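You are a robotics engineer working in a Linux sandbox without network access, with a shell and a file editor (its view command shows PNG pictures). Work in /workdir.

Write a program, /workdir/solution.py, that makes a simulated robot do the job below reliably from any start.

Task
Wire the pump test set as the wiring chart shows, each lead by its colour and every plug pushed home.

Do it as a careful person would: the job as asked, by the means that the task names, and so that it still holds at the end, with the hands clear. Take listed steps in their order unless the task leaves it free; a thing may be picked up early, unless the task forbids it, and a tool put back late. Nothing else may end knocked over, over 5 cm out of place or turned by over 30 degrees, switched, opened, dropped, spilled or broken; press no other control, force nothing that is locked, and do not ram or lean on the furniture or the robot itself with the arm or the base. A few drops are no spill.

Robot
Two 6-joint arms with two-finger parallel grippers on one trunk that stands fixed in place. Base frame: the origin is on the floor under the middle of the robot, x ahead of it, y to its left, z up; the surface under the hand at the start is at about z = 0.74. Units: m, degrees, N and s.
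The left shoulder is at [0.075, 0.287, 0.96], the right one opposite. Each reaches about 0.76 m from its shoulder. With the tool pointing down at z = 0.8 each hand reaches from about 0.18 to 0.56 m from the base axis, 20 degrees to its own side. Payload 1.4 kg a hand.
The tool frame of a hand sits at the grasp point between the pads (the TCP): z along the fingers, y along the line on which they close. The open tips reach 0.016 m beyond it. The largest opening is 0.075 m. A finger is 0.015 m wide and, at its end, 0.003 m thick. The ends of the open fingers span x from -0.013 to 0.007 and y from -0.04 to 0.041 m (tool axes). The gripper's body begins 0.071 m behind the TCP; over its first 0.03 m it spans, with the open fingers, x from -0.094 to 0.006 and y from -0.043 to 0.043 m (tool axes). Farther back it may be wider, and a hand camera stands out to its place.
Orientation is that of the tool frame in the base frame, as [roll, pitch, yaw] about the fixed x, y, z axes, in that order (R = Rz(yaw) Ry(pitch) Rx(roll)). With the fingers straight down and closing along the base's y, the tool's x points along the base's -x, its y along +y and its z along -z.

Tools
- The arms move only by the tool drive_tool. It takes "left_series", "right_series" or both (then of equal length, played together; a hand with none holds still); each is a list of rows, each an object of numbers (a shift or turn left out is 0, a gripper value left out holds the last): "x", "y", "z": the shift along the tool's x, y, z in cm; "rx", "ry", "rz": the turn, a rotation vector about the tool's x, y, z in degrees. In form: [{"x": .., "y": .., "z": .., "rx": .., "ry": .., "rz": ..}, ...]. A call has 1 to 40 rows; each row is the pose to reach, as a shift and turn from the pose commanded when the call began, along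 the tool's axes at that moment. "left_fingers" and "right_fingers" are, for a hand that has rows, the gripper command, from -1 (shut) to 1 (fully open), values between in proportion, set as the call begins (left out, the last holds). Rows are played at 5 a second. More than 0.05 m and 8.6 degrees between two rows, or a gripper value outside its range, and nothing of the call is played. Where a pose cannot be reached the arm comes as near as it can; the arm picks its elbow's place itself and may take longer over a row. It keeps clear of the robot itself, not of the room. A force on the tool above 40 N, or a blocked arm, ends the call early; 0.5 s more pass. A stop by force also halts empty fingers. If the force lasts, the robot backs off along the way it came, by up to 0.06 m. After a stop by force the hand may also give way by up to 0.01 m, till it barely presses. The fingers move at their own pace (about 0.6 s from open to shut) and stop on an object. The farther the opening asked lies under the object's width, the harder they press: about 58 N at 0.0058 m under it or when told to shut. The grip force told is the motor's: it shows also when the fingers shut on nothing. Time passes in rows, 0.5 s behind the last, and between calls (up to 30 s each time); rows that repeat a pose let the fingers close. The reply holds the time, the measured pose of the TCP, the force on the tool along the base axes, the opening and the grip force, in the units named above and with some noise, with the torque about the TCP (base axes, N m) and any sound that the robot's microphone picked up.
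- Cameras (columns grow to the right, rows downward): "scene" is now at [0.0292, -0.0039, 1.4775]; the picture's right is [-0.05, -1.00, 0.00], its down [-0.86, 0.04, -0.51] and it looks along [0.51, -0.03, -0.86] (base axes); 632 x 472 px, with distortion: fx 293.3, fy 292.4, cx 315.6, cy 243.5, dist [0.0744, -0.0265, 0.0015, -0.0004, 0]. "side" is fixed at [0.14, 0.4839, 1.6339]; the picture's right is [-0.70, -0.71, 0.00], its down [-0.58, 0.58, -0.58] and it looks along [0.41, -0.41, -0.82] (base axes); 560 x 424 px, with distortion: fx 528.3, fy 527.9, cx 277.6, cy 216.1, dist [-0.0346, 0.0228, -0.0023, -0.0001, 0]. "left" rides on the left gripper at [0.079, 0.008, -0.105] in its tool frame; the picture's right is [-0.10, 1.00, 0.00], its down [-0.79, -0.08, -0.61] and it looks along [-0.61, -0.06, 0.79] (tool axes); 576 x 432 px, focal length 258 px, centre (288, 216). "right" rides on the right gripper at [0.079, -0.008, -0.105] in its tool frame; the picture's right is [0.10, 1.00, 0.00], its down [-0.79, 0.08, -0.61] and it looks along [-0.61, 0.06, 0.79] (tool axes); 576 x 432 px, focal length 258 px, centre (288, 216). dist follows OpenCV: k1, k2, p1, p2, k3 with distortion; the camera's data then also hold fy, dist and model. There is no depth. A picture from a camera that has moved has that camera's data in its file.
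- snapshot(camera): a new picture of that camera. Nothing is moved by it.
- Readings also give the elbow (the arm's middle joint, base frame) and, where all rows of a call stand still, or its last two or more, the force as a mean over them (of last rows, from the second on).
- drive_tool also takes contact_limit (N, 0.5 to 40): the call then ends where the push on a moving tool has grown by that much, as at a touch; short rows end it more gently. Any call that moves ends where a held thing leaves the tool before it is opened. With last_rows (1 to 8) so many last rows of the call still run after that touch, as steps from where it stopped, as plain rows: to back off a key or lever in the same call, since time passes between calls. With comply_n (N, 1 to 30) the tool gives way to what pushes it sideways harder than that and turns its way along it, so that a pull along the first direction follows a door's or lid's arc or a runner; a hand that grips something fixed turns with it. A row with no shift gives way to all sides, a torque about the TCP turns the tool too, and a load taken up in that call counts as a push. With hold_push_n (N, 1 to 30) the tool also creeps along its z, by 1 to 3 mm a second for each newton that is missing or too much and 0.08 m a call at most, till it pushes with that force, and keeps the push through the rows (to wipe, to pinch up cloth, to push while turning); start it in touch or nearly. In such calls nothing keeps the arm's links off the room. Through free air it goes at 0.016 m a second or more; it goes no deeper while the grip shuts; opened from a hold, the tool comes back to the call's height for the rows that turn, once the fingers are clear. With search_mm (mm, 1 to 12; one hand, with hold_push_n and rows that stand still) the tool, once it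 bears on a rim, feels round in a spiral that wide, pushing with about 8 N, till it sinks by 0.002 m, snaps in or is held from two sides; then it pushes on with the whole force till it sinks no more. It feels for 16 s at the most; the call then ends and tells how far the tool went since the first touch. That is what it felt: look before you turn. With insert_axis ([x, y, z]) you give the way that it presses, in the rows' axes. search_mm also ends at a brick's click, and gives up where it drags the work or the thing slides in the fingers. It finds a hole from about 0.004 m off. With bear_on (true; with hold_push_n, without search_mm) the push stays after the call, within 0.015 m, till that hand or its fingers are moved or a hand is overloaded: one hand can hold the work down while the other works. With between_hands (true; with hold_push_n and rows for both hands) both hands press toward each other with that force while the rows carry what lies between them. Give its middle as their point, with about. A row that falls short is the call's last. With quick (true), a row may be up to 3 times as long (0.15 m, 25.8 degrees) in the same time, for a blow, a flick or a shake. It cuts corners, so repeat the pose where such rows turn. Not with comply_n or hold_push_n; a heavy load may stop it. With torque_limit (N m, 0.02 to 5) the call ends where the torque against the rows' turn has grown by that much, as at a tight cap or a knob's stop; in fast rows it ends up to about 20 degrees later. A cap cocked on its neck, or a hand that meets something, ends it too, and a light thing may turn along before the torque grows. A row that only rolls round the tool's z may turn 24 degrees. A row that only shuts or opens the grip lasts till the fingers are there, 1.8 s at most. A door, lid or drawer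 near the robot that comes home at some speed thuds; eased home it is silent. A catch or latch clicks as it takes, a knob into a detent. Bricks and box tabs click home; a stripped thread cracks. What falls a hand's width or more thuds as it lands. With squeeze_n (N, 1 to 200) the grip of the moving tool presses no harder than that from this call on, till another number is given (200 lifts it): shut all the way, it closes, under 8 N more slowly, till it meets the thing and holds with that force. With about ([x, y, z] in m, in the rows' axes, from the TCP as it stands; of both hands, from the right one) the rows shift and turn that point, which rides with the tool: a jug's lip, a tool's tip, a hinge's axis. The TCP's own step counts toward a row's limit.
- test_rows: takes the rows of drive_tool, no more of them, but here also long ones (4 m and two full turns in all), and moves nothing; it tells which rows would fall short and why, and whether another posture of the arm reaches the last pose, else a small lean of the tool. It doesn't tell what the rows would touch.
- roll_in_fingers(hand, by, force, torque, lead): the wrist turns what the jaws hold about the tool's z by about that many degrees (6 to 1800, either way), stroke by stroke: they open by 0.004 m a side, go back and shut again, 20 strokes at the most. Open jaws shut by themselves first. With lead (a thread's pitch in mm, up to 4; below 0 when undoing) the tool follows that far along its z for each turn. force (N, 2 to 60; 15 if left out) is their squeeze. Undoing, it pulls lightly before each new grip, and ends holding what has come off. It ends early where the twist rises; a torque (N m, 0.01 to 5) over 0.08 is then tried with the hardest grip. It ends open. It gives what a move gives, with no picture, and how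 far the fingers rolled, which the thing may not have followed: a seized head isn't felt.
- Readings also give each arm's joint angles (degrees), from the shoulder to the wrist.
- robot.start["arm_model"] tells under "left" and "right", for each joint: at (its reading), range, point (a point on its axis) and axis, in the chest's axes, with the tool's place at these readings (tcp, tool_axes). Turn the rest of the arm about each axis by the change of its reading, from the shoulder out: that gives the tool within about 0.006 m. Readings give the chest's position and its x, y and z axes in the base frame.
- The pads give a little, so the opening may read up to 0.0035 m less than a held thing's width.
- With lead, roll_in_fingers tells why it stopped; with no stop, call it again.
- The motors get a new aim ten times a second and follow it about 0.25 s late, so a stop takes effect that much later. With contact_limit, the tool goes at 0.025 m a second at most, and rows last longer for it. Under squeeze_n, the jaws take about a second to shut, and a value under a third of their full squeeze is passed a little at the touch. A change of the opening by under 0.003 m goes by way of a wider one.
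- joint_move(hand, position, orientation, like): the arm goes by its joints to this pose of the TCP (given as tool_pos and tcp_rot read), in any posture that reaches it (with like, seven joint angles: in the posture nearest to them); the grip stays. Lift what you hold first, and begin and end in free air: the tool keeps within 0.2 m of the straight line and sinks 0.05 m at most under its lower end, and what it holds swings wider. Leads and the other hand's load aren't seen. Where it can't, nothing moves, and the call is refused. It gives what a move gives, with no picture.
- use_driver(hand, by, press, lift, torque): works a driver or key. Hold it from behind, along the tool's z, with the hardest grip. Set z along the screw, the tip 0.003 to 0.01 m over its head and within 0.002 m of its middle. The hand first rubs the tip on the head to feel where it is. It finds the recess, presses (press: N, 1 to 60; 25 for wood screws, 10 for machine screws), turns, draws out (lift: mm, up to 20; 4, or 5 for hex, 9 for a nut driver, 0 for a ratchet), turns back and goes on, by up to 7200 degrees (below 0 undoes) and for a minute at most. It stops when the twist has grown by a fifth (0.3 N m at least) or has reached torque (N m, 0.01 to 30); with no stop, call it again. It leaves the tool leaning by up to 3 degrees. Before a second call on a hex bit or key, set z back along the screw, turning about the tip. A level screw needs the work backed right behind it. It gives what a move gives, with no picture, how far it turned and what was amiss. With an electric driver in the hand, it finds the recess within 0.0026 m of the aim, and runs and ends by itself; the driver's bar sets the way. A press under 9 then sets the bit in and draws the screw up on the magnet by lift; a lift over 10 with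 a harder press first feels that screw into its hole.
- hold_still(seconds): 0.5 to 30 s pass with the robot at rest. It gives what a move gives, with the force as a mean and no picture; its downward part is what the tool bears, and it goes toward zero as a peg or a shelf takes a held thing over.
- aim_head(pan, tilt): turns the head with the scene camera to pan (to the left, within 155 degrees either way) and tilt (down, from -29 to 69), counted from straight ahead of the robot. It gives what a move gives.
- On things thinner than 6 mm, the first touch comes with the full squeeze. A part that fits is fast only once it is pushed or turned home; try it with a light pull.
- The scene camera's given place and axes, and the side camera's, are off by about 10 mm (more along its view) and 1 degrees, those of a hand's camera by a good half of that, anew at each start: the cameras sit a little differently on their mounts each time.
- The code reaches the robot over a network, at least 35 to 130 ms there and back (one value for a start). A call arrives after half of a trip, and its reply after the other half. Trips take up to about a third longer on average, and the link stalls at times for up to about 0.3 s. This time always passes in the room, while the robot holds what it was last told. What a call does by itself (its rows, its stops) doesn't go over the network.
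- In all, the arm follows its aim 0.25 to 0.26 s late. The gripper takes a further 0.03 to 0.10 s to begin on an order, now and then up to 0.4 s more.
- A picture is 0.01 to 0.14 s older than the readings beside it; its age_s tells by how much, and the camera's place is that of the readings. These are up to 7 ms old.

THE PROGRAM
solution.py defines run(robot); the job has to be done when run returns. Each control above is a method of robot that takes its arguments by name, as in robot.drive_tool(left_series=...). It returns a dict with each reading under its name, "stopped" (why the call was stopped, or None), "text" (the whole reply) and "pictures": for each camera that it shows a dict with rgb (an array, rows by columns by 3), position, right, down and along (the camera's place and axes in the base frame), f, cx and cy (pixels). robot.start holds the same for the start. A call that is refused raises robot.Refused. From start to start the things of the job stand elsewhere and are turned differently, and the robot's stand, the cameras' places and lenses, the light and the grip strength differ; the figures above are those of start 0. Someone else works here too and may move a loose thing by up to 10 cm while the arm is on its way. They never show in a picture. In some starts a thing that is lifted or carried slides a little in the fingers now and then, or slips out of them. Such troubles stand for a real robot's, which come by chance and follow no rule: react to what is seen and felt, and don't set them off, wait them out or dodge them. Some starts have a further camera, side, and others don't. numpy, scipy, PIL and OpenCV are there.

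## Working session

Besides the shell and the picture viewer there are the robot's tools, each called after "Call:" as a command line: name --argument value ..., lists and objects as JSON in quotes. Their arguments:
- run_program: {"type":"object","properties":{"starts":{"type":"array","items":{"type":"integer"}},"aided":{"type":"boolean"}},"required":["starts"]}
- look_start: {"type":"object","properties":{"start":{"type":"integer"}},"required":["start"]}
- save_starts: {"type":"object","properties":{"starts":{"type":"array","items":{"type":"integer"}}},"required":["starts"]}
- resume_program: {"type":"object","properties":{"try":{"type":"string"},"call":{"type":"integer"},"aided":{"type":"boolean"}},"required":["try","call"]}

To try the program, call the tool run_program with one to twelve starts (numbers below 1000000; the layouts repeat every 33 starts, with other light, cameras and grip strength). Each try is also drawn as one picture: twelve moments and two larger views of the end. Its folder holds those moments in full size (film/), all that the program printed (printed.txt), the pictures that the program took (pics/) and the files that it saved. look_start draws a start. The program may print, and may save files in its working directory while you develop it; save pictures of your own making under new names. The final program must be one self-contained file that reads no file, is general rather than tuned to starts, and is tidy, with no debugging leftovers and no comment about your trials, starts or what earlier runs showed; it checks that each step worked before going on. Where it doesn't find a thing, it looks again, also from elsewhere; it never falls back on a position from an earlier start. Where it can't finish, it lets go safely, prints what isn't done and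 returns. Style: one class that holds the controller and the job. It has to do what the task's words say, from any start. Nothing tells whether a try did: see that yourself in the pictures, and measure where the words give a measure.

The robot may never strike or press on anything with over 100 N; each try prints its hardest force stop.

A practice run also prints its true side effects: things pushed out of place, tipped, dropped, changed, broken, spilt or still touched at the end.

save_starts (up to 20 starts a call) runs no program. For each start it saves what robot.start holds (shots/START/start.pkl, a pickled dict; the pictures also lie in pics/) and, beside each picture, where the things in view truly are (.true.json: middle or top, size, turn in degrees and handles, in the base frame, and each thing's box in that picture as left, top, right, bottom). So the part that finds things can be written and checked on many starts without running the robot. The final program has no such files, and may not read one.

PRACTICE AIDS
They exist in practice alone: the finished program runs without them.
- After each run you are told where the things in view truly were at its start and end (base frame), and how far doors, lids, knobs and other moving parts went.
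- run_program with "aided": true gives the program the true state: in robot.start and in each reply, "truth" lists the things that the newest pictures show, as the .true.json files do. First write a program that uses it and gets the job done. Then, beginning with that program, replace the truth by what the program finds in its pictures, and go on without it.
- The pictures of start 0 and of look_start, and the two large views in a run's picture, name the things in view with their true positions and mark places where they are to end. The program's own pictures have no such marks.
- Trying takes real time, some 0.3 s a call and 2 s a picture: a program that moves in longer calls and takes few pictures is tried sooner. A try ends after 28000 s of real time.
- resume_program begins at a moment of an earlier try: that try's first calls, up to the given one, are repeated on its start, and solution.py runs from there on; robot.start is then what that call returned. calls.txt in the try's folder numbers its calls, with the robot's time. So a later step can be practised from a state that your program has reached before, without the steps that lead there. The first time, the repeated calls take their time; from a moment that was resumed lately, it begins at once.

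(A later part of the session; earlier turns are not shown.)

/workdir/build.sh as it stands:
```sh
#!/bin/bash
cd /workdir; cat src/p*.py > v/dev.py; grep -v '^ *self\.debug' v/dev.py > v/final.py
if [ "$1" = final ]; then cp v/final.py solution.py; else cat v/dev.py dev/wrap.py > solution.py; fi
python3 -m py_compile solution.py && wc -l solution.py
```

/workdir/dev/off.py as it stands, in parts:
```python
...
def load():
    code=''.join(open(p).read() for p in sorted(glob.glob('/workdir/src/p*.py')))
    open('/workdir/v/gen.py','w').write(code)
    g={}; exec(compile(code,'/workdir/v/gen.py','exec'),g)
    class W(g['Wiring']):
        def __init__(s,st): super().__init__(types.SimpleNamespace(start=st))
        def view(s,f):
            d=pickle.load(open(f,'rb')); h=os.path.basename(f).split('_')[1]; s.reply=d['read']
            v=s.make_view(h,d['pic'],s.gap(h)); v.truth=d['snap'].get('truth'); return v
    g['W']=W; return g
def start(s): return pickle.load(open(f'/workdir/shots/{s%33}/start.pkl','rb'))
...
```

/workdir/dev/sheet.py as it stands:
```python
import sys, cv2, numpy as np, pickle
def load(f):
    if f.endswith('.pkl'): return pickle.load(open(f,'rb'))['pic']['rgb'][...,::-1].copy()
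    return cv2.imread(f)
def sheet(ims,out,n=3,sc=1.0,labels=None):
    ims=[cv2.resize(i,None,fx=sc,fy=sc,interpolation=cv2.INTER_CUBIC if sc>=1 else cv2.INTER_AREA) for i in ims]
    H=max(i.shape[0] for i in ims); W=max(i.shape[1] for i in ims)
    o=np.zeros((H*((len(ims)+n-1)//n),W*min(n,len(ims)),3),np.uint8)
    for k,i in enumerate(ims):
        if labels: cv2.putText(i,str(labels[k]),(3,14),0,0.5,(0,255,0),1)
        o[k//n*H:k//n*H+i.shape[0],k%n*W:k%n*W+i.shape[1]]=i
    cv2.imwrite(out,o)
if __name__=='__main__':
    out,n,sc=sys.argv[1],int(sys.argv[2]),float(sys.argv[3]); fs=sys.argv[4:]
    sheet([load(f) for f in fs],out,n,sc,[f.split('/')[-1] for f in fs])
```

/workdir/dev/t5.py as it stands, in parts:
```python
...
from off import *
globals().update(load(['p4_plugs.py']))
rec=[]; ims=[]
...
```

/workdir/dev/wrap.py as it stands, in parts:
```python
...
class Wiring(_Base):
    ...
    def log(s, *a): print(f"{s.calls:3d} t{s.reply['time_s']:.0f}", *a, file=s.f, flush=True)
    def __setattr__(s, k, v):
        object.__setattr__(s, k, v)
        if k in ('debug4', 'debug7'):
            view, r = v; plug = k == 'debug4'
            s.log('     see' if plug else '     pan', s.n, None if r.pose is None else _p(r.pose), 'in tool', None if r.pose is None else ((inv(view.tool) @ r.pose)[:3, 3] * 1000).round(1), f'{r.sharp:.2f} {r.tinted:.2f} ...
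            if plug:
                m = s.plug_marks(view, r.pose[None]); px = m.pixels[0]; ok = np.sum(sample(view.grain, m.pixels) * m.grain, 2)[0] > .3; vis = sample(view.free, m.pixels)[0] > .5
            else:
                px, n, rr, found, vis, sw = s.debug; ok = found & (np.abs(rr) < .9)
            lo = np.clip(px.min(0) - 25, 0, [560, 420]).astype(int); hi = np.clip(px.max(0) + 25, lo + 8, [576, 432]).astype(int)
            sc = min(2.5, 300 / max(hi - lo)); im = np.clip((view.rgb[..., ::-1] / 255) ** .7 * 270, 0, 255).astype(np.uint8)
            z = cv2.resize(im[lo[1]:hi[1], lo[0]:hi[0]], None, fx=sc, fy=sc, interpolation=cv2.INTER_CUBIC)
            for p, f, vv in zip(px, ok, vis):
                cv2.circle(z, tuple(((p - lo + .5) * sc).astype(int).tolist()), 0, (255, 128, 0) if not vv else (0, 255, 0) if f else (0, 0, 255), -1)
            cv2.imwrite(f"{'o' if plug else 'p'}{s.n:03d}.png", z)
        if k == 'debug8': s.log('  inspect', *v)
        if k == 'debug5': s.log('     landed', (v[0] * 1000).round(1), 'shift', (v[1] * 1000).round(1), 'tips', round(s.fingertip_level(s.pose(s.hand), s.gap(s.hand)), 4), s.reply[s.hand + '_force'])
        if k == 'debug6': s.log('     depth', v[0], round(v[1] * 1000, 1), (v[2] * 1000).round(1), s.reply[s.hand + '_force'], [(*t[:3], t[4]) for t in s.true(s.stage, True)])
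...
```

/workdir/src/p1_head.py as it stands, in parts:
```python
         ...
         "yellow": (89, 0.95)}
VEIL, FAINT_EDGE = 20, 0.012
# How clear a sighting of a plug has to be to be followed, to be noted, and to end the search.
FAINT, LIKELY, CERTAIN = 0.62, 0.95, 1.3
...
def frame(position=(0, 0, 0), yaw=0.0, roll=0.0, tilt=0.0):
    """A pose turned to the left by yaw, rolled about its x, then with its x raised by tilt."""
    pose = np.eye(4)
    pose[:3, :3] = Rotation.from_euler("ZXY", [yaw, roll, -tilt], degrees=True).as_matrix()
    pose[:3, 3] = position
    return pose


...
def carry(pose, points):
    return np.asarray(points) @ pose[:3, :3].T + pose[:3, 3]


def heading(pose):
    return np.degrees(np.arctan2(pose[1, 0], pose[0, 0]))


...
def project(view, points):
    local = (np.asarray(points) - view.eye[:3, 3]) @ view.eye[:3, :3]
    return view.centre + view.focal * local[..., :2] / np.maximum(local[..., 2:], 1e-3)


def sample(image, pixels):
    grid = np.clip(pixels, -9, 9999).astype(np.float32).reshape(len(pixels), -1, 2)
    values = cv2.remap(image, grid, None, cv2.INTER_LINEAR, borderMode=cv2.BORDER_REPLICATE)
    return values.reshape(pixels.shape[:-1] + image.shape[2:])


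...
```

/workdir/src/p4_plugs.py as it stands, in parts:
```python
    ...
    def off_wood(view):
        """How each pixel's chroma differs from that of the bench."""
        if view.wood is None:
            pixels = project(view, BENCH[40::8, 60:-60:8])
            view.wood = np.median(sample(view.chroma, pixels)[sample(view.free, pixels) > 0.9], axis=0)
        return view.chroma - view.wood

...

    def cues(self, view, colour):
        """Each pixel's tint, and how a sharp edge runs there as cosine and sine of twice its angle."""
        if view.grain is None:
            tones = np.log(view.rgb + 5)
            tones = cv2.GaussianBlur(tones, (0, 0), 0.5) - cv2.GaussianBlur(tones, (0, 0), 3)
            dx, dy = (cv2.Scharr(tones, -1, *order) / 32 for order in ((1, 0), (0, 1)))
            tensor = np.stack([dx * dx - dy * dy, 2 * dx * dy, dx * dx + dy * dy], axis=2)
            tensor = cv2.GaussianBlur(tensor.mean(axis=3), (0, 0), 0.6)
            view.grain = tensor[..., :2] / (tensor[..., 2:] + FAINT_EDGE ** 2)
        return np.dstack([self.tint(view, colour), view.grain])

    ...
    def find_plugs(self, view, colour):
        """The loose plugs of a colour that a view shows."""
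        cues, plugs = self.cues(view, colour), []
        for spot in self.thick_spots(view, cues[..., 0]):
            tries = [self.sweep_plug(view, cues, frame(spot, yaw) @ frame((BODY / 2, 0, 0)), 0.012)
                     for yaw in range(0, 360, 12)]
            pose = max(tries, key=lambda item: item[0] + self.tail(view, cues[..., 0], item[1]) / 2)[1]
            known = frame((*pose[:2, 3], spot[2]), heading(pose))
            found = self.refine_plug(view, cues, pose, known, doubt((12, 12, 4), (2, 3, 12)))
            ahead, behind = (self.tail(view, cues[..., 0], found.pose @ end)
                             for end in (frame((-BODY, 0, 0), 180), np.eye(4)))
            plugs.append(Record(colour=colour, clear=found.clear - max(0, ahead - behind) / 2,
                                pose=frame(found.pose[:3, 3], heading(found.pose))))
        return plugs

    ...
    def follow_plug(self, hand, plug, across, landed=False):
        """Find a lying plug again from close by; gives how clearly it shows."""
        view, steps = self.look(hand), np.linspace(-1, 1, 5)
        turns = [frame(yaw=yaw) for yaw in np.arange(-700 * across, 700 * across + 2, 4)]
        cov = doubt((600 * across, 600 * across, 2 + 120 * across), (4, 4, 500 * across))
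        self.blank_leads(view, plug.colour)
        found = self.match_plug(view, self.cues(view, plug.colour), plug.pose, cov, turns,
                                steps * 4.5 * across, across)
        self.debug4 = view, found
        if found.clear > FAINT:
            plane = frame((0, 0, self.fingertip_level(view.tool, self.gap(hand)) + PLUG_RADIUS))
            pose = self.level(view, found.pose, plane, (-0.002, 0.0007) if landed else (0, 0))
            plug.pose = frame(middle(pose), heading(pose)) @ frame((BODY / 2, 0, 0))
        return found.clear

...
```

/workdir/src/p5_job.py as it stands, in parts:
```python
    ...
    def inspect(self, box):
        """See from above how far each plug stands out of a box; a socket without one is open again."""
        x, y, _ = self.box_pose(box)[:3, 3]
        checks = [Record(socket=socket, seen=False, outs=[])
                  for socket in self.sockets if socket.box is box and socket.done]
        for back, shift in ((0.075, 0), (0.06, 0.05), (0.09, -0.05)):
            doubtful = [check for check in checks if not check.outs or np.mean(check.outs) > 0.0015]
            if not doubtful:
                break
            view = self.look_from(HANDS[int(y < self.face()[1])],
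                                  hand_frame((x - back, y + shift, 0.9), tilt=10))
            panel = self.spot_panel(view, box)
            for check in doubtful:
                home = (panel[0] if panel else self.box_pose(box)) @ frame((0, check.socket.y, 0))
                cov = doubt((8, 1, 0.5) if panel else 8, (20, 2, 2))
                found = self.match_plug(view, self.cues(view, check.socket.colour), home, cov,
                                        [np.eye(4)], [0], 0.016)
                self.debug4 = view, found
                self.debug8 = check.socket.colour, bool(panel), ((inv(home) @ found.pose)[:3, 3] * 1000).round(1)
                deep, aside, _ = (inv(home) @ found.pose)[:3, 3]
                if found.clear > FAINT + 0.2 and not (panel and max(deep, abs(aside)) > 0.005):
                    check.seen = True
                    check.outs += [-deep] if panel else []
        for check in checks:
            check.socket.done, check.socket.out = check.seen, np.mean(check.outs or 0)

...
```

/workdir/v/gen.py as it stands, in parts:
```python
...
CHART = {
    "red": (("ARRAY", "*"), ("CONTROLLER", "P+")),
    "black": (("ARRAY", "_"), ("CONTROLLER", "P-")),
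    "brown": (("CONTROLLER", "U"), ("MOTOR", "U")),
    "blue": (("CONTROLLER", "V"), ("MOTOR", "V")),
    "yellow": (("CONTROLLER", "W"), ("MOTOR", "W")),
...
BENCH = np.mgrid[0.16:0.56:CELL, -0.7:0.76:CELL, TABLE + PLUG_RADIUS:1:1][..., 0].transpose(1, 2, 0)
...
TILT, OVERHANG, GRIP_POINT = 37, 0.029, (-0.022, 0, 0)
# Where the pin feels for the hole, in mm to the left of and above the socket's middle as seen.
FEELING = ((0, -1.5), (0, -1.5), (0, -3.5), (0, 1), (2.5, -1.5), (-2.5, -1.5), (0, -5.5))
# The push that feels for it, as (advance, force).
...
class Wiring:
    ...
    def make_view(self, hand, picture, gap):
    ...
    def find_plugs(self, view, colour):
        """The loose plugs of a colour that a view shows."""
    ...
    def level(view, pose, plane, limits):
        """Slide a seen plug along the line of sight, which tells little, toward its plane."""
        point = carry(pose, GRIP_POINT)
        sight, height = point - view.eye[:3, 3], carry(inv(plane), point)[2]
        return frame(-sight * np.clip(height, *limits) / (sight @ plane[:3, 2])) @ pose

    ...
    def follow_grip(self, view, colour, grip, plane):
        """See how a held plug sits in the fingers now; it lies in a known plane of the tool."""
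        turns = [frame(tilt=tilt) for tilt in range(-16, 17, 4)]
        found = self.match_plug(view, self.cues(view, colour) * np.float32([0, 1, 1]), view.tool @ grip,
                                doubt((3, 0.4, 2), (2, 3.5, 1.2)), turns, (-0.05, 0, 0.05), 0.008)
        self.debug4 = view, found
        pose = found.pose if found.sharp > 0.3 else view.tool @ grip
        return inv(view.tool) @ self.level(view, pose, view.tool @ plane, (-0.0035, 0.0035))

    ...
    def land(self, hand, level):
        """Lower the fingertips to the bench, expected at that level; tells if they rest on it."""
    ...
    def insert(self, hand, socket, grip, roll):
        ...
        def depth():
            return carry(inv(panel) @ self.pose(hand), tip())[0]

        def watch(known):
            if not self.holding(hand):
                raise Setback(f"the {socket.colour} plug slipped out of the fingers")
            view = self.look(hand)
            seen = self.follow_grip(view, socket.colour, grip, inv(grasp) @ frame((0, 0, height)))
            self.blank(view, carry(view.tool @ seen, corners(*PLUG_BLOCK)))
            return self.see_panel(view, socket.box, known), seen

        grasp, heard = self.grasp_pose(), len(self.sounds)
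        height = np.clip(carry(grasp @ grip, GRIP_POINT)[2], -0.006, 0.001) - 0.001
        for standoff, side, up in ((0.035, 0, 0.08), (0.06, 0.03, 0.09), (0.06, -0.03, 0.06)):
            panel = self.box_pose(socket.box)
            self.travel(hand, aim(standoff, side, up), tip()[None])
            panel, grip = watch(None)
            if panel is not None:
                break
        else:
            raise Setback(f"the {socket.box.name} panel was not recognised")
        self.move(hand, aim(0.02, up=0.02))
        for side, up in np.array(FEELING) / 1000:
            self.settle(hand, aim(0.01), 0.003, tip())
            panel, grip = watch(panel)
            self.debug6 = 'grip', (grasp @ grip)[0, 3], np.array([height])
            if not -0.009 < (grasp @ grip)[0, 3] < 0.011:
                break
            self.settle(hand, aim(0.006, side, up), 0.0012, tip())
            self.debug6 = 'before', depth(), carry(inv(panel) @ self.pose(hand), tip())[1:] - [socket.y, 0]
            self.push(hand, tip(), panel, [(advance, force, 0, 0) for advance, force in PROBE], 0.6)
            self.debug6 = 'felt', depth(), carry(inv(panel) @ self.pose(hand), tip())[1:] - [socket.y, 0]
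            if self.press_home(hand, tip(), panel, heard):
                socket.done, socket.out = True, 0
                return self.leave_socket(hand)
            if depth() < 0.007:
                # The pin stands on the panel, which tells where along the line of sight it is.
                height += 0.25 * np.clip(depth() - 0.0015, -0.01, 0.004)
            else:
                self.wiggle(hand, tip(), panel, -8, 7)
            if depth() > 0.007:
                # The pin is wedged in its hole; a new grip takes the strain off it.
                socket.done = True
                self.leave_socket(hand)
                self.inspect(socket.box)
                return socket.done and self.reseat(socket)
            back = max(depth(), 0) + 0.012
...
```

View /workdir/v/a.png

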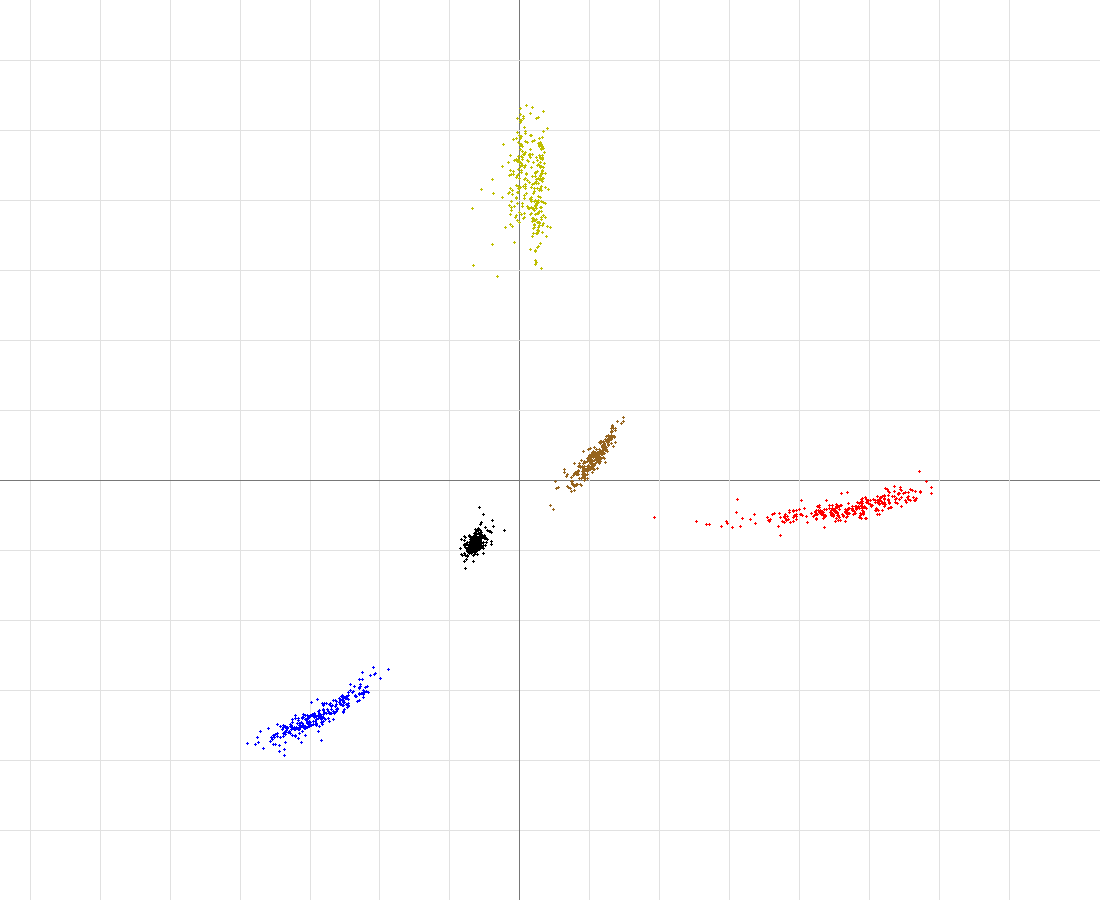

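```bash
cd /workdir && grep  "JOB\|>>\|survey\|HOLD\|RELEASE\|RESEAT" runs/034_start85/log.txt | cut -c1-250 | sed 's/ p-\?0.0//; s/turn=0 //; s/tilt=37 //; s/lean=0 //; s/roll=0 //'; python3 dev/drag.py runs/034_* | tail -5
```

```text
 38 t78 survey 28 brown[441 174 y103]1.61 brown[476 -301 y-87]1.49 red[359 263 y88]1.70 red[330 -215 y-94]1.61 blue[306 225 y88]1.73 blue[288 -252 y-92]1.66 yellow[379 99 y85]1.65 yellow[324 -381 y-98]1.45 black[472 -132 y-82]1.57 black[442 345 y96]1
 39 t78 JOB ('blue', 'draw') [288.0 -252.4 745.7 y-91.6] right lay tilt=10 cost=4
 80 t122 survey 5 blue[300 -507 y-88]1.64 blue[291 -27 y90]1.62
 81 t122 JOB ('red', 'draw') [358.8 262.9 745.7 y87.6] left lay turn=-15 cost=4
113 t165 survey 5 red[328 -31 y-94]1.67 red[350 448 y89]1.65
114 t165 JOB ('yellow', 'draw') [323.5 -381.4 746.5 y-97.8] right lay cost=0
143 t205 survey 5 yellow[367 -19 y87]1.61 yellow[360 -499 y-89]1.59
144 t205 JOB ('black', 'draw') [441.8 345.0 744.5 y95.7] left lay cost=1
182 t254 survey 7 black[394 458 y96]1.55 black[486 -10 y-71]1.31
183 t254 JOB ('brown', 'draw') [476.4 -301.2 744.9 y-87.4] right lay turn=15 lean=15 cost=10
214 t296 survey 5 brown[423 -31 y104]1.58 brown[437 -510 y-91]1.56
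228 t332 survey 14 red[330 -31 y-95]1.62 red[350 449 y90]1.55 brown[421 -35 y105]1.57 brown[347 449 y90]1.38 black[420 265 y95]1.71 black[462 -207 y-74]1.53 blue[292 -30 y91]1.65 blue[299 -508 y-88]1.62 yellow[366 -21 y87]1.62 yellow[359 -499 y-90]1.
229 t332 JOB ('brown', 'draw') [420.5 -34.7 745.1 y104.8] right lay cost=0
264 t370 HOLD right
280 t404 survey 16 red[330 -31 y-95]1.64 red[348 449 y90]1.59 black[422 427 y-93]1.12
280 t404 RELEASE right
286 t415 survey 4 brown[401 -500 y-84]1.54 brown[466 -596 y-44]1.45
312 t470 survey 26 red[331 -31 y-94]1.63 red[349 450 y91]1.58 brown[400 -502 y-84]1.36 brown[347 449 y91]1.36 blue[293 -29 y92]1.65 blue[298 -508 y-85]1.62 yellow[368 -48 y74]1.58 yellow[340 -508 y-65]1.58 black[312 -383 y162]1.51 black[482 -257 y94]
313 t470 JOB ('black', 'draw') [481.9 -256.7 740.7 y93.6] right lay turn=-15 lean=-15 cost=80
347 t546 survey 5 black[322 305 y80]1.67 black[346 -159 y-75]1.53
348 t546 JOB ('black', 'draw') [321.9 305.0 742.7 y79.6] left lay cost=0
372 t573 HOLD left
385 t600 survey 13 blue[299 -508 y-85]1.64 blue[292 -26 y90]1.59 yellow[301 -423 y-95]1.54 yellow[340 58 y85]1.39 brown[429 -491 y-79]1.57 brown[463 -598 y-42]1.51
386 t600 JOB ('yellow', 'draw') [301.2 -423.0 742.5 y-95.1] right lay cost=0
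398 t615   >> Setback: the right hand met something (stopped in row 1 (right hand): the held thing left the tool; the commanded pose is now the measured one).
409 t634 survey 9 yellow[294 -422 y-94]1.59 yellow[341 59 y84]1.37
410 t634 JOB ('yellow', 'draw') [294.3 -422.5 747.1 y-94.1] right lay turn=-15 cost=11
437 t670 survey 5 yellow[322 -29 y92]1.65 yellow[356 -510 y-85]1.58
437 t670 RELEASE left
445 t688 survey 6 black[348 -10 y-66]1.66 black[320 455 y88]1.65
458 t716 survey 13 red[305 -30 y-102]1.63 red[350 449 y90]1.55 black[322 455 y88]1.59 black[349 -12 y-65]1.55 brown[439 -488 y-67]1.43 brown[453 -592 y-38]1.38 blue[293 -31 y91]1.63 blue[285 -511 y-92]1.62 yellow[322 -28 y93]1.62 yellow[355 -511 y-85
459 t716 JOB ('black', 0) [348.9 -11.6 745.9 y-65.1] CONT P- left direct cost=0
505 t777 survey 3 black[314 382 y89]1.65
506 t777 JOB ('black', 'last') [313.9 381.6 742.7 y89.0] ARRA _ left direct cost=0
547 t816   >> Setback: the black plug did not go into its socket.
562 t833 survey 3 black[396 385 y73]1.56
563 t833 JOB ('black', 'last') [396.2 384.6 742.1 y72.6] ARRA _ left direct cost=0
609 t884 JOB ('brown', 1) [452.7 -591.9 745.4 y-37.9] MOTO U right direct cost=0
644 t927 survey 3 brown[445 -482 y-59]1.50
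645 t927 JOB ('brown', 'last') [445.0 -482.0 744.1 y-58.8] CONT U right direct cost=0
691 t981 JOB ('yellow', 0) [322.2 -28.0 744.5 y92.9] CONT W right direct cost=0
693 t984   >> Setback: the yellow plug is not as planned
694 t984 JOB ('red', 0) [304.7 -29.6 744.9 y-102.4] CONT P+ left direct cost=0
732 t1032   >> Setback: the red plug did not go into its socket.
751 t1055 survey 5 red[354 402 y51]1.67 red[392 -36 y-77]1.60
752 t1055 JOB ('red', 0) [391.7 -35.7 743.8 y-76.5] CONT P+ left direct cost=0
780 t1083   >> Setback: the red plug did not go into its socket.
801 t1108 survey 5 red[346 393 y63]1.66 red[432 -48 y-63]1.61
802 t1108 JOB ('yellow', 0) [324.0 19.6 754.6 y96.3] CONT W right direct cost=0
805 t1115   >> Setback: the yellow plug is not as planned
806 t1115 JOB ('blue', 0) [292.8 -30.7 743.7 y90.6] CONT V right direct cost=0
837 t1156 survey 3 blue[281 -440 y-91]1.61
838 t1156 JOB ('blue', 'last') [281.5 -440.0 741.4 y-90.9] MOTO V right direct cost=0
869 t1194   >> Setback: the fingers did not close on the blue plug alone.
873 t1200 survey 3 blue[281 -441 y-90]1.64
874 t1200 JOB ('blue', 'last') [281.2 -441.1 742.6 y-90.3] MOTO V right direct turn=-15 cost=11
914 t1253 JOB ('yellow', 0) [330.4 52.8 747.6 y116.2] CONT W right direct cost=0
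956 t1309 survey 9 yellow[281 -480 y-97]1.66
957 t1309 JOB ('yellow', 'last') [280.9 -480.1 746.8 y-96.5] MOTO W right direct cost=0
999 t1359 JOB ('red', 0) [432.2 -48.2 742.0 y-63.2] CONT P+ left direct cost=0
1031 t1392   >> Setback: the red plug did not go into its socket.
1048 t1413 survey 5 red[341 387 y67]1.65 red[399 -50 y-56]1.60
1049 t1413 JOB ('red', 'draw') [341.1 387.1 742.9 y66.9] left lay cost=0
1070 t1437 HOLD left
1070 t1437 RELEASE left
1077 t1450 survey 5 red[380 459 y88]1.64 red[361 -13 y-76]1.55
1078 t1450 JOB ('red', 1) [379.8 458.9 743.0 y87.7] ARRA * left direct cost=0
1133 t1514 survey 3 red[368 -32 y-50]1.62
1134 t1514 JOB ('red', 'last') [368.4 -31.5 745.3 y-49.9] CONT P+ left direct cost=0
1174 t1570   >> All five leads are plugged in as the chart shows.
     black [0, -45] by 229:brown.draw
     yellow [0, 7] by 348:black.draw
     yellow [0, 6] by 609:brown.1
034_start88 15 jobs; crossed at start: []
23
```

```bash
cd /workdir && python3 - <<'EOF'
import pickle, numpy as np, collections
out=pickle.load(open('v/hue2.pkl','rb'))
S=dict(red=.94,blue=.89,yellow=.85); D=collections.defaultdict(list); B={}
for o in out:
    if o['colour'] in S: D[o['run'],o['hand']].append(np.hypot(*(o['plug']-o['wood']))/S[o['colour']]); B[o['run'],o['hand']]=o['wrgb'].mean()
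L=sorted((np.mean(v),k) for k,v in D.items())
for m,k in L[:16]+L[-6:]: print(k, int(k[0])%33, round(m,2), round(B[k]))
EOF
```

```text
('73', 'left') 7 0.74 184
('230', 'left') 32 0.84 152
('231', 'left') 0 0.84 122
('256', 'right') 25 0.84 112
('22', 'right') 22 0.85 122
('207', 'right') 9 0.86 111
('214', 'left') 16 0.86 129
('200', 'right') 2 0.86 103
('253', 'right') 22 0.86 103
('205', 'left') 7 0.86 142
('246', 'right') 15 0.87 150
('245', 'left') 14 0.88 118
('4', 'right') 4 0.88 143
('25', 'right') 25 0.9 111
('5', 'left') 5 0.9 134
('203', 'left') 5 0.9 127
('222', 'left') 24 1.11 116
('21', 'left') 21 1.12 127
('211', 'left') 13 1.12 127
('219', 'left') 21 1.14 127
('13', 'left') 13 1.15 128
('217', 'left') 19 1.15 111
```

```bash
cd /workdir && cat > dev/ed.py <<'EOF'
def sub(path, old, new):
    t = open(path).read()
    assert t.count(old) == 1, (path, old, t.count(old))
    open(path, 'w').write(t.replace(old, new))
P1,P2,P3,P4,P5=('/workdir/src/'+n for n in ('p1_head.py','p2_arm.py','p3_see.py','p4_plugs.py','p5_job.py'))
WR='/workdir/dev/wrap.py'
EOF
cd dev && python3 - <<'EOF'
from ed import *
sub(P1, '''VEIL, FAINT_EDGE = 20, 0.012
''', '''# The same difference for a plug in glare and for one in shade.
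SHADES = {"red": ((0.35, -0.12), (1.2, -0.02)), "black": ((-0.08, -0.12), (-0.17, -0.22)),
          "brown": ((0.06, -0.08), (0.33, 0.18)), "blue": ((-0.27, -0.43), (-0.75, -0.76)),
          "yellow": ((0.03, 0.4), (0.03, 1.05))}
VEIL, FAINT_EDGE = 20, 0.012
''')
sub(P4, '''    def cues(self, view, colour):
''', '''    def colour_of(self, view, pose):
        """The colour of the lead that is most like the body of a plug at this pose."""
        body = np.mgrid[-0.027:-0.002:0.003, -0.003:0.004:0.003, 0:1].reshape(3, -1).T
        shade = np.median(sample(self.off_wood(view), project(view, carry(pose, body[None])))[0], axis=0)
        return min(SHADES, key=lambda colour: norm(np.linspace(*SHADES[colour]) - shade, axis=1).min())

    def cues(self, view, colour):
''')
sub(P4, '''            plugs.append(Record(colour=colour, clear=found.clear - max(0, ahead - behind) / 2,
                                pose=frame(found.pose[:3, 3], heading(found.pose))))
''', '''            if self.colour_of(view, found.pose) == colour:
                plugs.append(Record(colour=colour, clear=found.clear - max(0, ahead - behind) / 2,
                                    pose=frame(found.pose[:3, 3], heading(found.pose))))
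''')
sub(P4, '''        self.debug4 = view, found
        if found.clear > FAINT:
''', '''        self.debug4 = view, found
        if self.colour_of(view, found.pose) != plug.colour:
            return 0
        if found.clear > FAINT:
''')
sub(P5, '''                if found.clear > FAINT + 0.2 and not (panel and max(deep, abs(aside)) > 0.005):
''', '''                if panel and max(deep, abs(aside)) > 0.005:
                    continue
                if found.clear > FAINT + 0.2 and self.colour_of(view, found.pose) == check.socket.colour:
''')
sub(WR, '''f'{r.sharp:.2f} {r.tinted:.2f}' if plug''', '''f'{r.sharp:.2f} {r.tinted:.2f} {s.colour_of(view, r.pose)}' if plug''')
EOF
cd .. && awk '$1>=694 && $1<=781 || $1>=506 && $1<=547 || $1>=999 && $1<=1031' runs/034_start85/log.txt | cut -c1-170
```

```text
506 t777 JOB ('black', 'last') [313.9 381.6 742.7 y89.0 p0.0] ARRA _ left direct turn=0 tilt=37 lean=0 roll=0 cost=0
509 t783      see 509 [311.9 381.3 748.9 y89.5 p2.3] in tool [ 8.5  0.1 82.6] 0.66 0.98
512 t786      see 512 [312.1 380.3 748.9 y88.4 p-0.6] in tool [-5.5  0.4 40.1] 0.69 0.95
518 t791      see 518 [312.6 380.3 747.9 y88.2 p-0.5] in tool [-21.9   1.4  26. ] 0.73 0.87
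518 t791      landed [-6.3 -0.4  0.1] shift [-0.1  0.6] tips 0.7411 [0.1, -0.8, 5.7]
524 t795      see 524 [312.4 380.9 748.3 y88.2 p0.4] in tool [-17.8   4.6  22.5] 0.70 0.82
524 t795      landed [-0.5 -3.7  0.2] shift [-0.   2.8] tips 0.7412 [-0.4, -1.1, 5.0]
531 t801      see 531 [312.4 382.7 747.6 y88.4 p0.4] in tool [-18.1  -1.2  23.2] 0.70 0.86
531 t801      landed [-0.8  2.5  0.8] shift [-0.6  0.3] tips 0.7413 [-0.1, -2.8, 6.9]
532 t802      gap 0.0124 49.8
541 t810      see 541 [459.5 199.9 867.0 y-0.3 p-3.0] in tool [-20.8  -0.2  28. ] 0.46 0.00
546 t814      see 546 [485.9 194.0 786.9 y-0.8 p2.0] in tool [-25.4  -0.3  32.3] 0.41 0.00
546 t814      pan 546 [508.7 216.5 785.2 y-0.7 p0.4] in tool [-41.9  22.5  47.6] 0.91
546 t814      depth grip 11.7 [-1.8] [-1.6, 1.3, 0.3] [(0.465, 0.198, 0.788, 93)]
547 t816   >> Setback: the black plug did not go into its socket.
694 t984 JOB ('red', 0) [304.7 -29.6 744.9 y-102.4 p-0.0] CONT P+ left direct turn=0 tilt=37 lean=0 roll=0 cost=0
697 t994      see 697 [300.2 -32.3 747.9 y-102.3 p1.3] in tool [ 7.4 -4.3 87. ] 0.64 1.00
699 t996      see 699 [300.2 -32.2 748.3 y-103.1 p1.7] in tool [-4.2  0.2 41.2] 0.63 1.00
704 t1000      see 704 [301.6 -32.2 747.5 y-100.9 p-0.7] in tool [-20.4   0.6  26.8] 0.61 0.90
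704 t1000      landed [-1.9 -0.8  0.9] shift [-0.7  0.2] tips 0.7424 [-1.6, 1.8, 5.0]
705 t1001      gap 0.0119 50.2
715 t1010      see 715 [456.2 44.1 868.6 y-1.7 p-0.2] in tool [-20.7  -0.4  26. ] 0.44 0.00
721 t1015      see 721 [483.6 44.1 786.3 y-0.7 p-0.5] in tool [-25.4  -1.   32.9] 0.47 0.00
721 t1015      pan 721 [505.6 -46.3 787.2 y-0.5 p0.2] in tool [-43.4 -91.6  44.1] 0.98
721 t1015      depth grip 10.7 [-1.9] [0.2, -0.4, 0.3] [(0.466, 0.051, 0.787, 92)]
724 t1017      depth before -5.8 [-0.4 -2.2] [1.1, -0.6, -0.5] [(0.468, 0.05, 0.784, 92)]
725 t1021      depth felt 6.7 [-3.1  0.1] [-2.6, 3.7, 1.0] [(0.48, 0.045, 0.787, 92)]
726 t1025      depth 24 8.4 [-0.8] [-4.9, 2.7, 2.3] [(0.481, 0.045, 0.786, 92)]
727 t1027      !! stopped in row 9 (left hand): the arm was blocked; the commanded pose  None [-6.3, 4.1, 0.0]
727 t1027      depth 27 -6.2 [-10.] [-6.3, 4.1, 0.0] [(0.466, 0.055, 0.778, 88)]
731 t1031      see 731 [480.0 44.3 785.6 y-0.2 p0.8] in tool [-25.4  -1.1  32.9] 0.47 0.00
731 t1031      pan 731 [505.6 -46.6 787.9 y-0.6 p0.2] in tool [-47.4 -92.3  43.8] 0.98
731 t1031      depth grip 16.0 [-3.8] [0.2, -0.5, -1.9] [(0.463, 0.051, 0.786, 92)]
732 t1032   >> Setback: the red plug did not go into its socket.
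744 t1044   laid [375.0 -31.4 746.3 y-90.0 p-0.0] wish [301.8 -31.4 747.9 y-100.9 p-0.0]
746 t1046   done 4
751 t1055 survey 5 red[354 402 y51]1.67 red[392 -36 y-77]1.60
752 t1055 JOB ('red', 0) [391.7 -35.7 743.8 y-76.5 p-0.0] CONT P+ left direct turn=0 tilt=37 lean=0 roll=0 cost=0
755 t1061      see 755 [389.0 -48.0 743.2 y-75.7 p-4.5] in tool [ 2.6 -4.7 94.4] 0.63 1.00
757 t1063      see 757 [390.0 -47.0 746.5 y-74.6 p-5.0] in tool [-7.   1.2 39.9] 0.64 0.97
766 t1070      see 766 [389.1 -42.2 746.8 y-77.0 p-8.4] in tool [-15.5  -1.5  23.8] 0.59 0.83
766 t1070      landed [-0.1 -0.5  0.3] shift [-1.  -0.5] tips 0.7423 [-2.3, 1.6, 5.9]
767 t1071      gap 0.012 49.9
775 t1078      see 775 [457.7 44.1 867.9 y-2.3 p-5.8] in tool [-18.4  -0.5  25.9] 0.55 0.00
779 t1081      see 779 [482.5 44.0 788.7 y-0.1 p0.6] in tool [-24.8  -0.8  33.6] 0.57 0.00
779 t1081      pan 779 [507.0 -44.1 787.1 y-0.2 p0.2] in tool [-39.5 -89.4  51.2] 0.97
779 t1081      depth grip 12.1 [-1.2] [-0.9, 0.6, 1.2] [(0.456, 0.048, 0.789, 89)]
780 t1083   >> Setback: the red plug did not go into its socket.
999 t1359 JOB ('red', 0) [432.2 -48.2 742.0 y-63.2 p-0.0] CONT P+ left direct turn=0 tilt=37 lean=0 roll=0 cost=0
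1003 t1367      see 1003 [430.5 -58.7 744.3 y-62.9 p-4.0] in tool [ 5.5 -7.3 94.5] 0.60 1.00
1005 t1369      see 1005 [430.0 -56.7 747.4 y-62.8 p-6.5] in tool [-4.8  1.1 38.1] 0.64 0.94
1015 t1377      see 1015 [429.5 -54.2 747.2 y-63.9 p-7.8] in tool [-15.6  -0.7  23.3] 0.67 0.96
1015 t1377      landed [-0.3  0.5  0.3] shift [-2.5 -1. ] tips 0.7425 [-3.4, 2.0, 5.0]
1016 t1378      gap 0.0118 49.8
1025 t1386      see 1025 [458.4 44.5 868.4 y-0.9 p-5.4] in tool [-17.9  -0.1  26.2] 0.52 0.00
1030 t1391      see 1030 [484.0 45.1 787.3 y-0.4 p0.3] in tool [-25.6  -0.8  35.7] 0.53 0.00
1030 t1391      pan 1030 [507.2 -44.2 787.4 y-0.3 p0.4] in tool [-42.  -90.2  51.7] 0.98
1030 t1391      depth grip 13.8 [-2.2] [0.8, -1.6, 0.3] [(0.455, 0.05, 0.787, 89)]
1031 t1392   >> Setback: the red plug did not go into its socket.
```

```bash
cd /workdir && python3 dev/sheet.py v/a.png 4 1.3 runs/034_start85/o{541,546,715,721,775,779,1025,1030}.png
```

```text
(no output)
```

View /workdir/v/a.png

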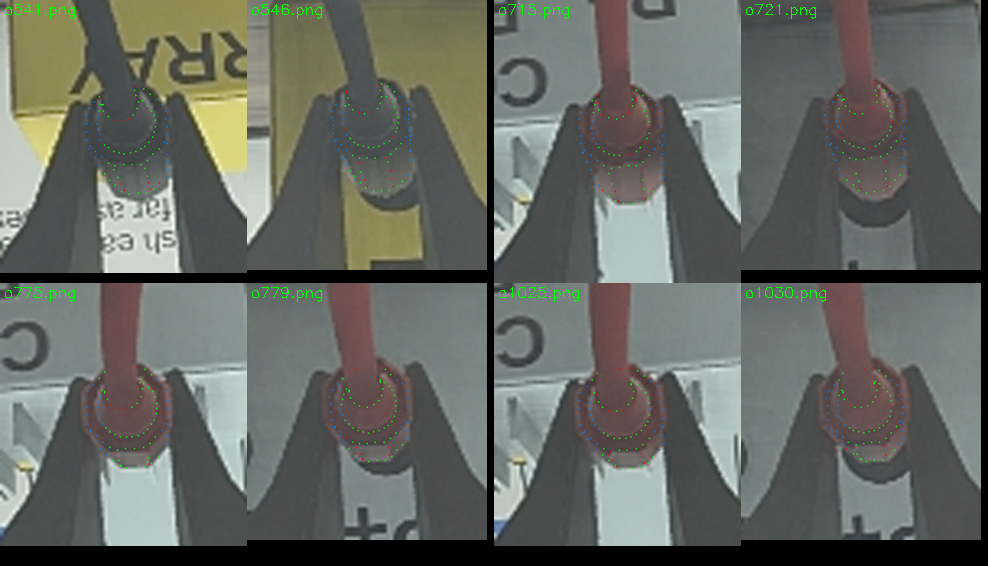

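```bash
cd /workdir && cat > dev/gripreg.py <<'EOF'
import glob,re,sys,numpy as np
np.set_printoptions(precision=2,suppress=True,linewidth=170)
num=lambda s:[float(x) for x in re.findall(r'-?\d+\.?\d*',s)]
R=[];names=[]
for run in sys.argv[1:]:
    L=open(run+'/log.txt').read().split('\n'); face=0.51 if num(L[0].split('boxes')[1])[3]>0.485 else 0.46
    for i,l in enumerate(L):
        if 'JOB' in l: first=True; sees=[]; hand='left' in l; job=l
        if 'landed' in l: land=num(l.split('landed')[1]); lsee=num(L[i-1].split('see')[1]); sees=[]
        elif ' see ' in l and 'job' in dir(): sees.append(num(l.split('see')[1]))
        if 'depth grip' in l: g=num(l.split('grip')[1])
        if 'depth before' in l and first:
            first=False; b=num(l.split('before')[1]); f=num(L[i+1].split('felt')[1]) if 'felt' in L[i+1] else [0]
            if len(b)<10 or abs(b[8]-0.785)>0.012 or abs(b[6]-(face-.036))>.02: continue
            true=(b[6]+0.028-face)*1000
            # err depth, err z, g, height, a0, landz, lying pitch, raw1, raw2, pitch held, felt
            R.append((b[0]-true, b[2]-(b[8]-.785)*1000, g[0], g[1], -land[0], -land[2], lsee[5], np.hypot(sees[0][6]-79,sees[0][8]+105)-np.hypot(lsee[6]-79,lsee[8]+105), sees[0][5], f[0], np.hypot(lsee[6]-79,lsee[8]+105)-162)); names.append((run,job))
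R=np.array(R); print(len(R)); print('mean',R.mean(0)); print('std ',R.std(0)); print(np.corrcoef(R.T)[:2])
for tgt in (0,1):
  for cols in ([2],[2,4],[2,4,3],[2,4,3,6],[2,4,3,6,7,8,10]):
    X=np.c_[R[:,cols],np.ones(len(R))]; k=np.linalg.lstsq(X,R[:,tgt],rcond=None)[0]; print(tgt,cols,k,(R[:,tgt]-X@k).std().round(2))
for lo,hi in ((-20,-4),(-4,0),(0,3),(3,6),(6,9),(9,20)):
    m=(R[:,2]-R[:,4]>=lo)&(R[:,2]-R[:,4]<hi); print(lo,hi,m.sum(),R[m,:2].mean(0),R[m,:2].std(0),np.mean(R[m,9]-R[m,0]>3))
EOF
python3 dev/gripreg.py runs/03[1-4]_*; grep -h "depth grip" runs/03[1-4]_*/log.txt | awk '$5>=11 {a++} $5<=-9 {b++} END {print a, b, NR}'; grep -h "did not go into" runs/03[1-4]_*/log.txt | wc -l; ls -d runs/03[1-4]_* | wc -l
```

```text
16 1 489
18
37Traceback (most recent call last):
  File "/workdir/dev/gripreg.py", line 6, in <module>
    L=open(run+'/log.txt').read().split('\n'); face=0.51 if num(L[0].split('boxes')[1])[3]>0.485 else 0.46
      ~~~~^^^^^^^^^^^^^^^^
FileNotFoundError: [Errno 2] No such file or directory: 'runs/032_start16/log.txt'
```

```bash
cd /workdir && python3 dev/gripreg.py runs/03[134]_*
```

```text
365
mean [ 1.61 -0.81  1.41 -1.44 -0.62 -0.27 -0.34 -1.39 -0.17  8.61  1.39]
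std  [2.74 0.96 3.54 0.96 1.74 0.89 1.85 2.84 1.58 5.29 2.25]
[[ 1.   -0.51  0.65 -0.36  0.08 -0.37 -0.28  0.04 -0.07  0.17  0.11]
 [-0.51  1.   -0.12  0.17 -0.06  0.13  0.07 -0.02  0.07 -0.1  -0.  ]]
0 [2] [0.5 0.9] 2.09
0 [2, 4] [ 0.64 -0.55  0.36] 1.92
0 [2, 4, 3] [ 0.6  -0.46 -0.5  -0.24] 1.86
0 [2, 4, 3, 6] [ 0.6  -0.46 -0.5  -0.   -0.23] 1.86
0 [2, 4, 3, 6, 7, 8, 10] [ 0.67 -0.11 -0.64 -0.02 -0.43 -0.15 -0.53 -0.22] 1.78
1 [2] [-0.03 -0.76] 0.96
1 [2, 4] [-0.03 -0.   -0.77] 0.96
1 [2, 4, 3] [-0.01 -0.03  0.17 -0.56] 0.95
1 [2, 4, 3, 6] [-0.01 -0.04  0.17  0.02 -0.56] 0.94
1 [2, 4, 3, 6, 7, 8, 10] [-0.03 -0.12  0.22  0.01  0.1   0.06  0.14 -0.57] 0.93
-20 -4 5 [-2.36 -1.46] [4.02 0.73] 0.8
-4 0 82 [-0.9  -0.66] [1.83 0.87] 0.7195121951219512
0 3 144 [ 1.25 -0.78] [2.   0.89] 0.6597222222222222
3 6 97 [ 3.03 -0.84] [1.64 0.99] 0.6288659793814433
6 9 31 [ 5.06 -0.98] [2.33 1.18] 0.6129032258064516
9 20 6 [ 7.02 -1.6 ] [2.42 1.58] 0.5
```

```bash
cd /workdir && cat > dev/feel.py <<'EOF'
import glob,re,sys,numpy as np, collections
num=lambda s:[float(x) for x in re.findall(r'-?\d+\.?\d*',s)]
Z=collections.defaultdict(list); Y=collections.defaultdict(list); K=collections.defaultdict(list); J=collections.defaultdict(list)
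offs=np.array([.281,.239,.09,.05,-.01,-.05,-.09,-.228,-.27,-.312])
for run in sys.argv[1:]:
    L=open(run+'/log.txt').read().split('\n'); bx=num(L[0].split('boxes')[1]); face=0.51 if bx[3]>0.485 else 0.46
    c=min((0.01,-0.04,-0.09),key=lambda c:abs(c-bx[4]))
    for i,l in enumerate(L):
        if 'JOB' in l: k=0; job=' '.join(l.split('] ')[1].split()[:3])
        if 'depth before' in l and 'felt' in L[i+1]:
            k+=1; b=num(l.split('before')[1]); f=num(L[i+1].split('felt')[1])
            if len(b)<10 or len(f)<10 or abs(b[8]-0.785)>0.012 or abs(b[6]-(face-.036))>.02: continue
            ok=False
            for m in L[i+1:i+14]:
                if 'snap' in m: ok=True
                if ' see ' in m or 'done' in m: break
            dy=b[7]-c-offs; dy=dy[np.argmin(abs(dy))]
            Z[round((b[8]-.785)*1000)].append(ok); Y[round(dy*1000)].append(ok); K[k].append(ok)
            if k==1: J[job].append((ok,dy*1000,f[1]-b[1],f[2]-b[2]))
for D in (Z,Y,K): print({k:f'{sum(v)}/{len(v)}' for k,v in sorted(D.items())})
for k,v in sorted(J.items()): print(k,len(v),np.mean(v,0).round(2))
EOF
python3 dev/feel.py runs/03[134]_*
```

```text
{-8: '1/1', -4: '3/5', -3: '17/24', -2: '64/78', -1: '119/151', 0: '72/95', 1: '21/39', 2: '5/12', 3: '1/10', 4: '0/1', 5: '0/4', 6: '0/1'}
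{-3: '2/7', -2: '27/37', -1: '72/104', 0: '102/134', 1: '76/101', 2: '23/35', 3: '1/3'}
{1: '259/324', 2: '22/51', 3: '16/25', 4: '2/8', 5: '1/6', 6: '1/4', 7: '2/3'}
ARRA * left 30 [ 0.93  0.8  -0.39  1.  ]
ARRA _ left 33 [ 0.88  0.79 -1.04  0.41]
ARRA _ right 1 [ 0.  -1.  -0.2 -0.2]
CONT P+ left 30 [ 0.67  0.27 -1.41  0.59]
CONT P+ right 1 [0.  0.  1.4 0. ]
CONT P- left 35 [ 0.74  0.57 -0.71  0.4 ]
CONT U right 34 [ 0.65 -0.71  0.86  0.74]
CONT V right 32 [ 0.72 -0.94  1.07  0.69]
CONT W right 33 [ 0.82 -0.76  1.08  0.3 ]
MOTO U right 38 [ 0.79 -0.47 -0.33  0.4 ]
MOTO V right 27 [ 0.93 -0.19  1.03  0.6 ]
MOTO W right 30 [ 0.97 -0.17  0.54  0.64]
```

```bash
cd /workdir/dev && python3 - <<'EOF'
from ed import *
sub(P1, "FEELING = ((0, -1.5), (0, -1.5), (0, -3.5), (0, 1), (2.5, -1.5), (-2.5, -1.5), (0, -5.5))",
        "FEELING = ((0, -2), (0, -3.5), (0, -1.5), (0, 1), (2.5, -2), (-2.5, -2), (0, -5.5))")
sub(P4, "self.level(view, pose, view.tool @ plane, (-0.0035, 0.0035))", "self.level(view, pose, view.tool @ plane, (-0.01, 0.01))")
sub(P4, '"""See how a held plug sits in the fingers now; it lies in a known plane of the tool."""',
        '"""See how a held plug sits in the fingers now; it is gripped in a known plane of the tool."""')
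sub(P5, "self.follow_grip(view, socket.colour, grip, inv(grasp) @ frame((0, 0, height)))", "self.follow_grip(view, socket.colour, grip, plane)")
sub(P5, """        height = np.clip(carry(grasp @ grip, GRIP_POINT)[2], -0.006, 0.001) - 0.001
""", """        # The plane's slope weighs the height at which the plug was gripped against how far ahead.
        ahead, _, height = carry(grasp @ grip, GRIP_POINT)
        plane = inv(grasp) @ frame((ahead, 0, np.clip(height, -0.006, 0.001) - 0.001), tilt=25)
""")
sub(P5, "                height += 0.25 * np.clip(depth() - 0.0015, -0.01, 0.004)\n",
        "                plane = plane @ frame((0, 0, 0.5 * np.clip(depth() - 0.0015, -0.01, 0.004)))\n")
sub(P5, "np.array([height])", "(grasp @ plane)[[0, 2], 3]")
EOF
cd .. && grep -h -A1 "depth before" runs/03[134]_*/log.txt | grep felt | awk '{print int($5)}' | sort -n | uniq -c | awk '{printf "%s:%s ", $2, $1}'; echo; python3 - <<'EOF'
import glob,re,numpy as np,collections
num=lambda s:[float(x) for x in re.findall(r'-?\d+\.?\d*',s)]
R=[]
for run in glob.glob('runs/03[134]_*'):
    L=open(run+'/log.txt').read().split('\n'); bx=num(L[0].split('boxes')[1]); face=0.51 if bx[3]>0.485 else 0.46
    for i,l in enumerate(L):
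        if 'depth before' in l and 'felt' in L[i+1]:
            b=num(l.split('before')[1]); f=num(L[i+1].split('felt')[1])
            if len(b)<10 or len(f)<10 or abs(b[8]-0.785)>0.012 or abs(b[6]-(face-.036))>.02: continue
            R.append((round((f[6]+.028-face)*1000), f[0], b[0]-(b[6]+.028-face)*1000))
R=np.array(R)
for t in np.unique(R[:,0]):
    m=R[:,0]==t; print(t,m.sum(),(R[m,1]-R[m,2]).mean().round(1),end=' | ')
EOF
```

```text
-2:4 -1:1 0:18 1:28 2:29 3:23 4:12 5:13 6:8 7:12 8:24 9:25 10:25 11:59 12:50 13:32 14:38 15:18 16:6 18:1 19:1 
-5.0 3 -5.2 | -4.0 5 -3.5 | -3.0 5 -2.6 | -2.0 12 -1.2 | -1.0 94 -0.1 | 0.0 15 0.8 | 1.0 7 1.8 | 2.0 1 1.9 | 3.0 8 3.6 | 4.0 2 3.9 | 5.0 1 5.1 | 6.0 1 6.3 | 7.0 1 6.4 | 8.0 2 8.1 | 9.0 17 9.4 | 10.0 58 9.8 | 11.0 95 10.9 | 12.0 56 11.6 | 13.0 22 12.6 | 14.0 16 13.7 | 
```

```bash
cd /workdir/dev && python3 - <<'EOF'
from ed import *
sub(P5, "0.5 * np.clip(depth() - 0.0015, -0.01, 0.004)", "0.5 * np.clip(depth() - 0.0005, -0.01, 0.005)")
EOF
cd .. && ./build.sh && rm -rf old/src_034pre && cp -r src old/src_035 && cd dev && python3 - <<'EOF'
from off import *
g=load(); globals().update(g)
st=pickle.load(open('/workdir/shots/73/start.pkl','rb')); w=W(st)
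v=w.make_view('left',st['pictures']['left'],0.075)
W.bench_pixels=staticmethod(lambda view:(project(view,BENCH),sample(view.free,project(view,BENCH))>.9))
for c in CHART: print(c,[(p.pose[:2,3].round(3),round(p.clear,2)) for p in w.find_plugs(v,c)])
EOF
```

```text
1595 solution.py
red [(array([ 0.315, -0.246]), np.float64(1.53)), (array([0.522, 0.469]), np.float64(1.04)), (array([0.294, 0.235]), np.float64(1.46)), (array([ 0.314, -0.245]), np.float64(1.52))]
black [(array([ 0.398, -0.234]), np.float64(1.46)), (array([ 0.495, -0.196]), np.float64(0.86)), (array([0.428, 0.216]), np.float64(1.1))]
brown [(array([ 0.443, -0.204]), np.float64(1.45)), (array([0.47 , 0.275]), np.float64(0.98))]
blue [(array([0.338, 0.152]), np.float64(1.38)), (array([0.337, 0.151]), np.float64(1.36)), (array([ 0.498, -0.197]), np.float64(0.72)), (array([ 0.495, -0.323]), np.float64(1.01))]
yellow [(array([0.361, 0.084]), np.float64(1.55)), (array([0.502, 0.301]), np.float64(1.26)), (array([ 0.397, -0.324]), np.float64(1.01)), (array([0.378, 0.025]), np.float64(0.96))]
```

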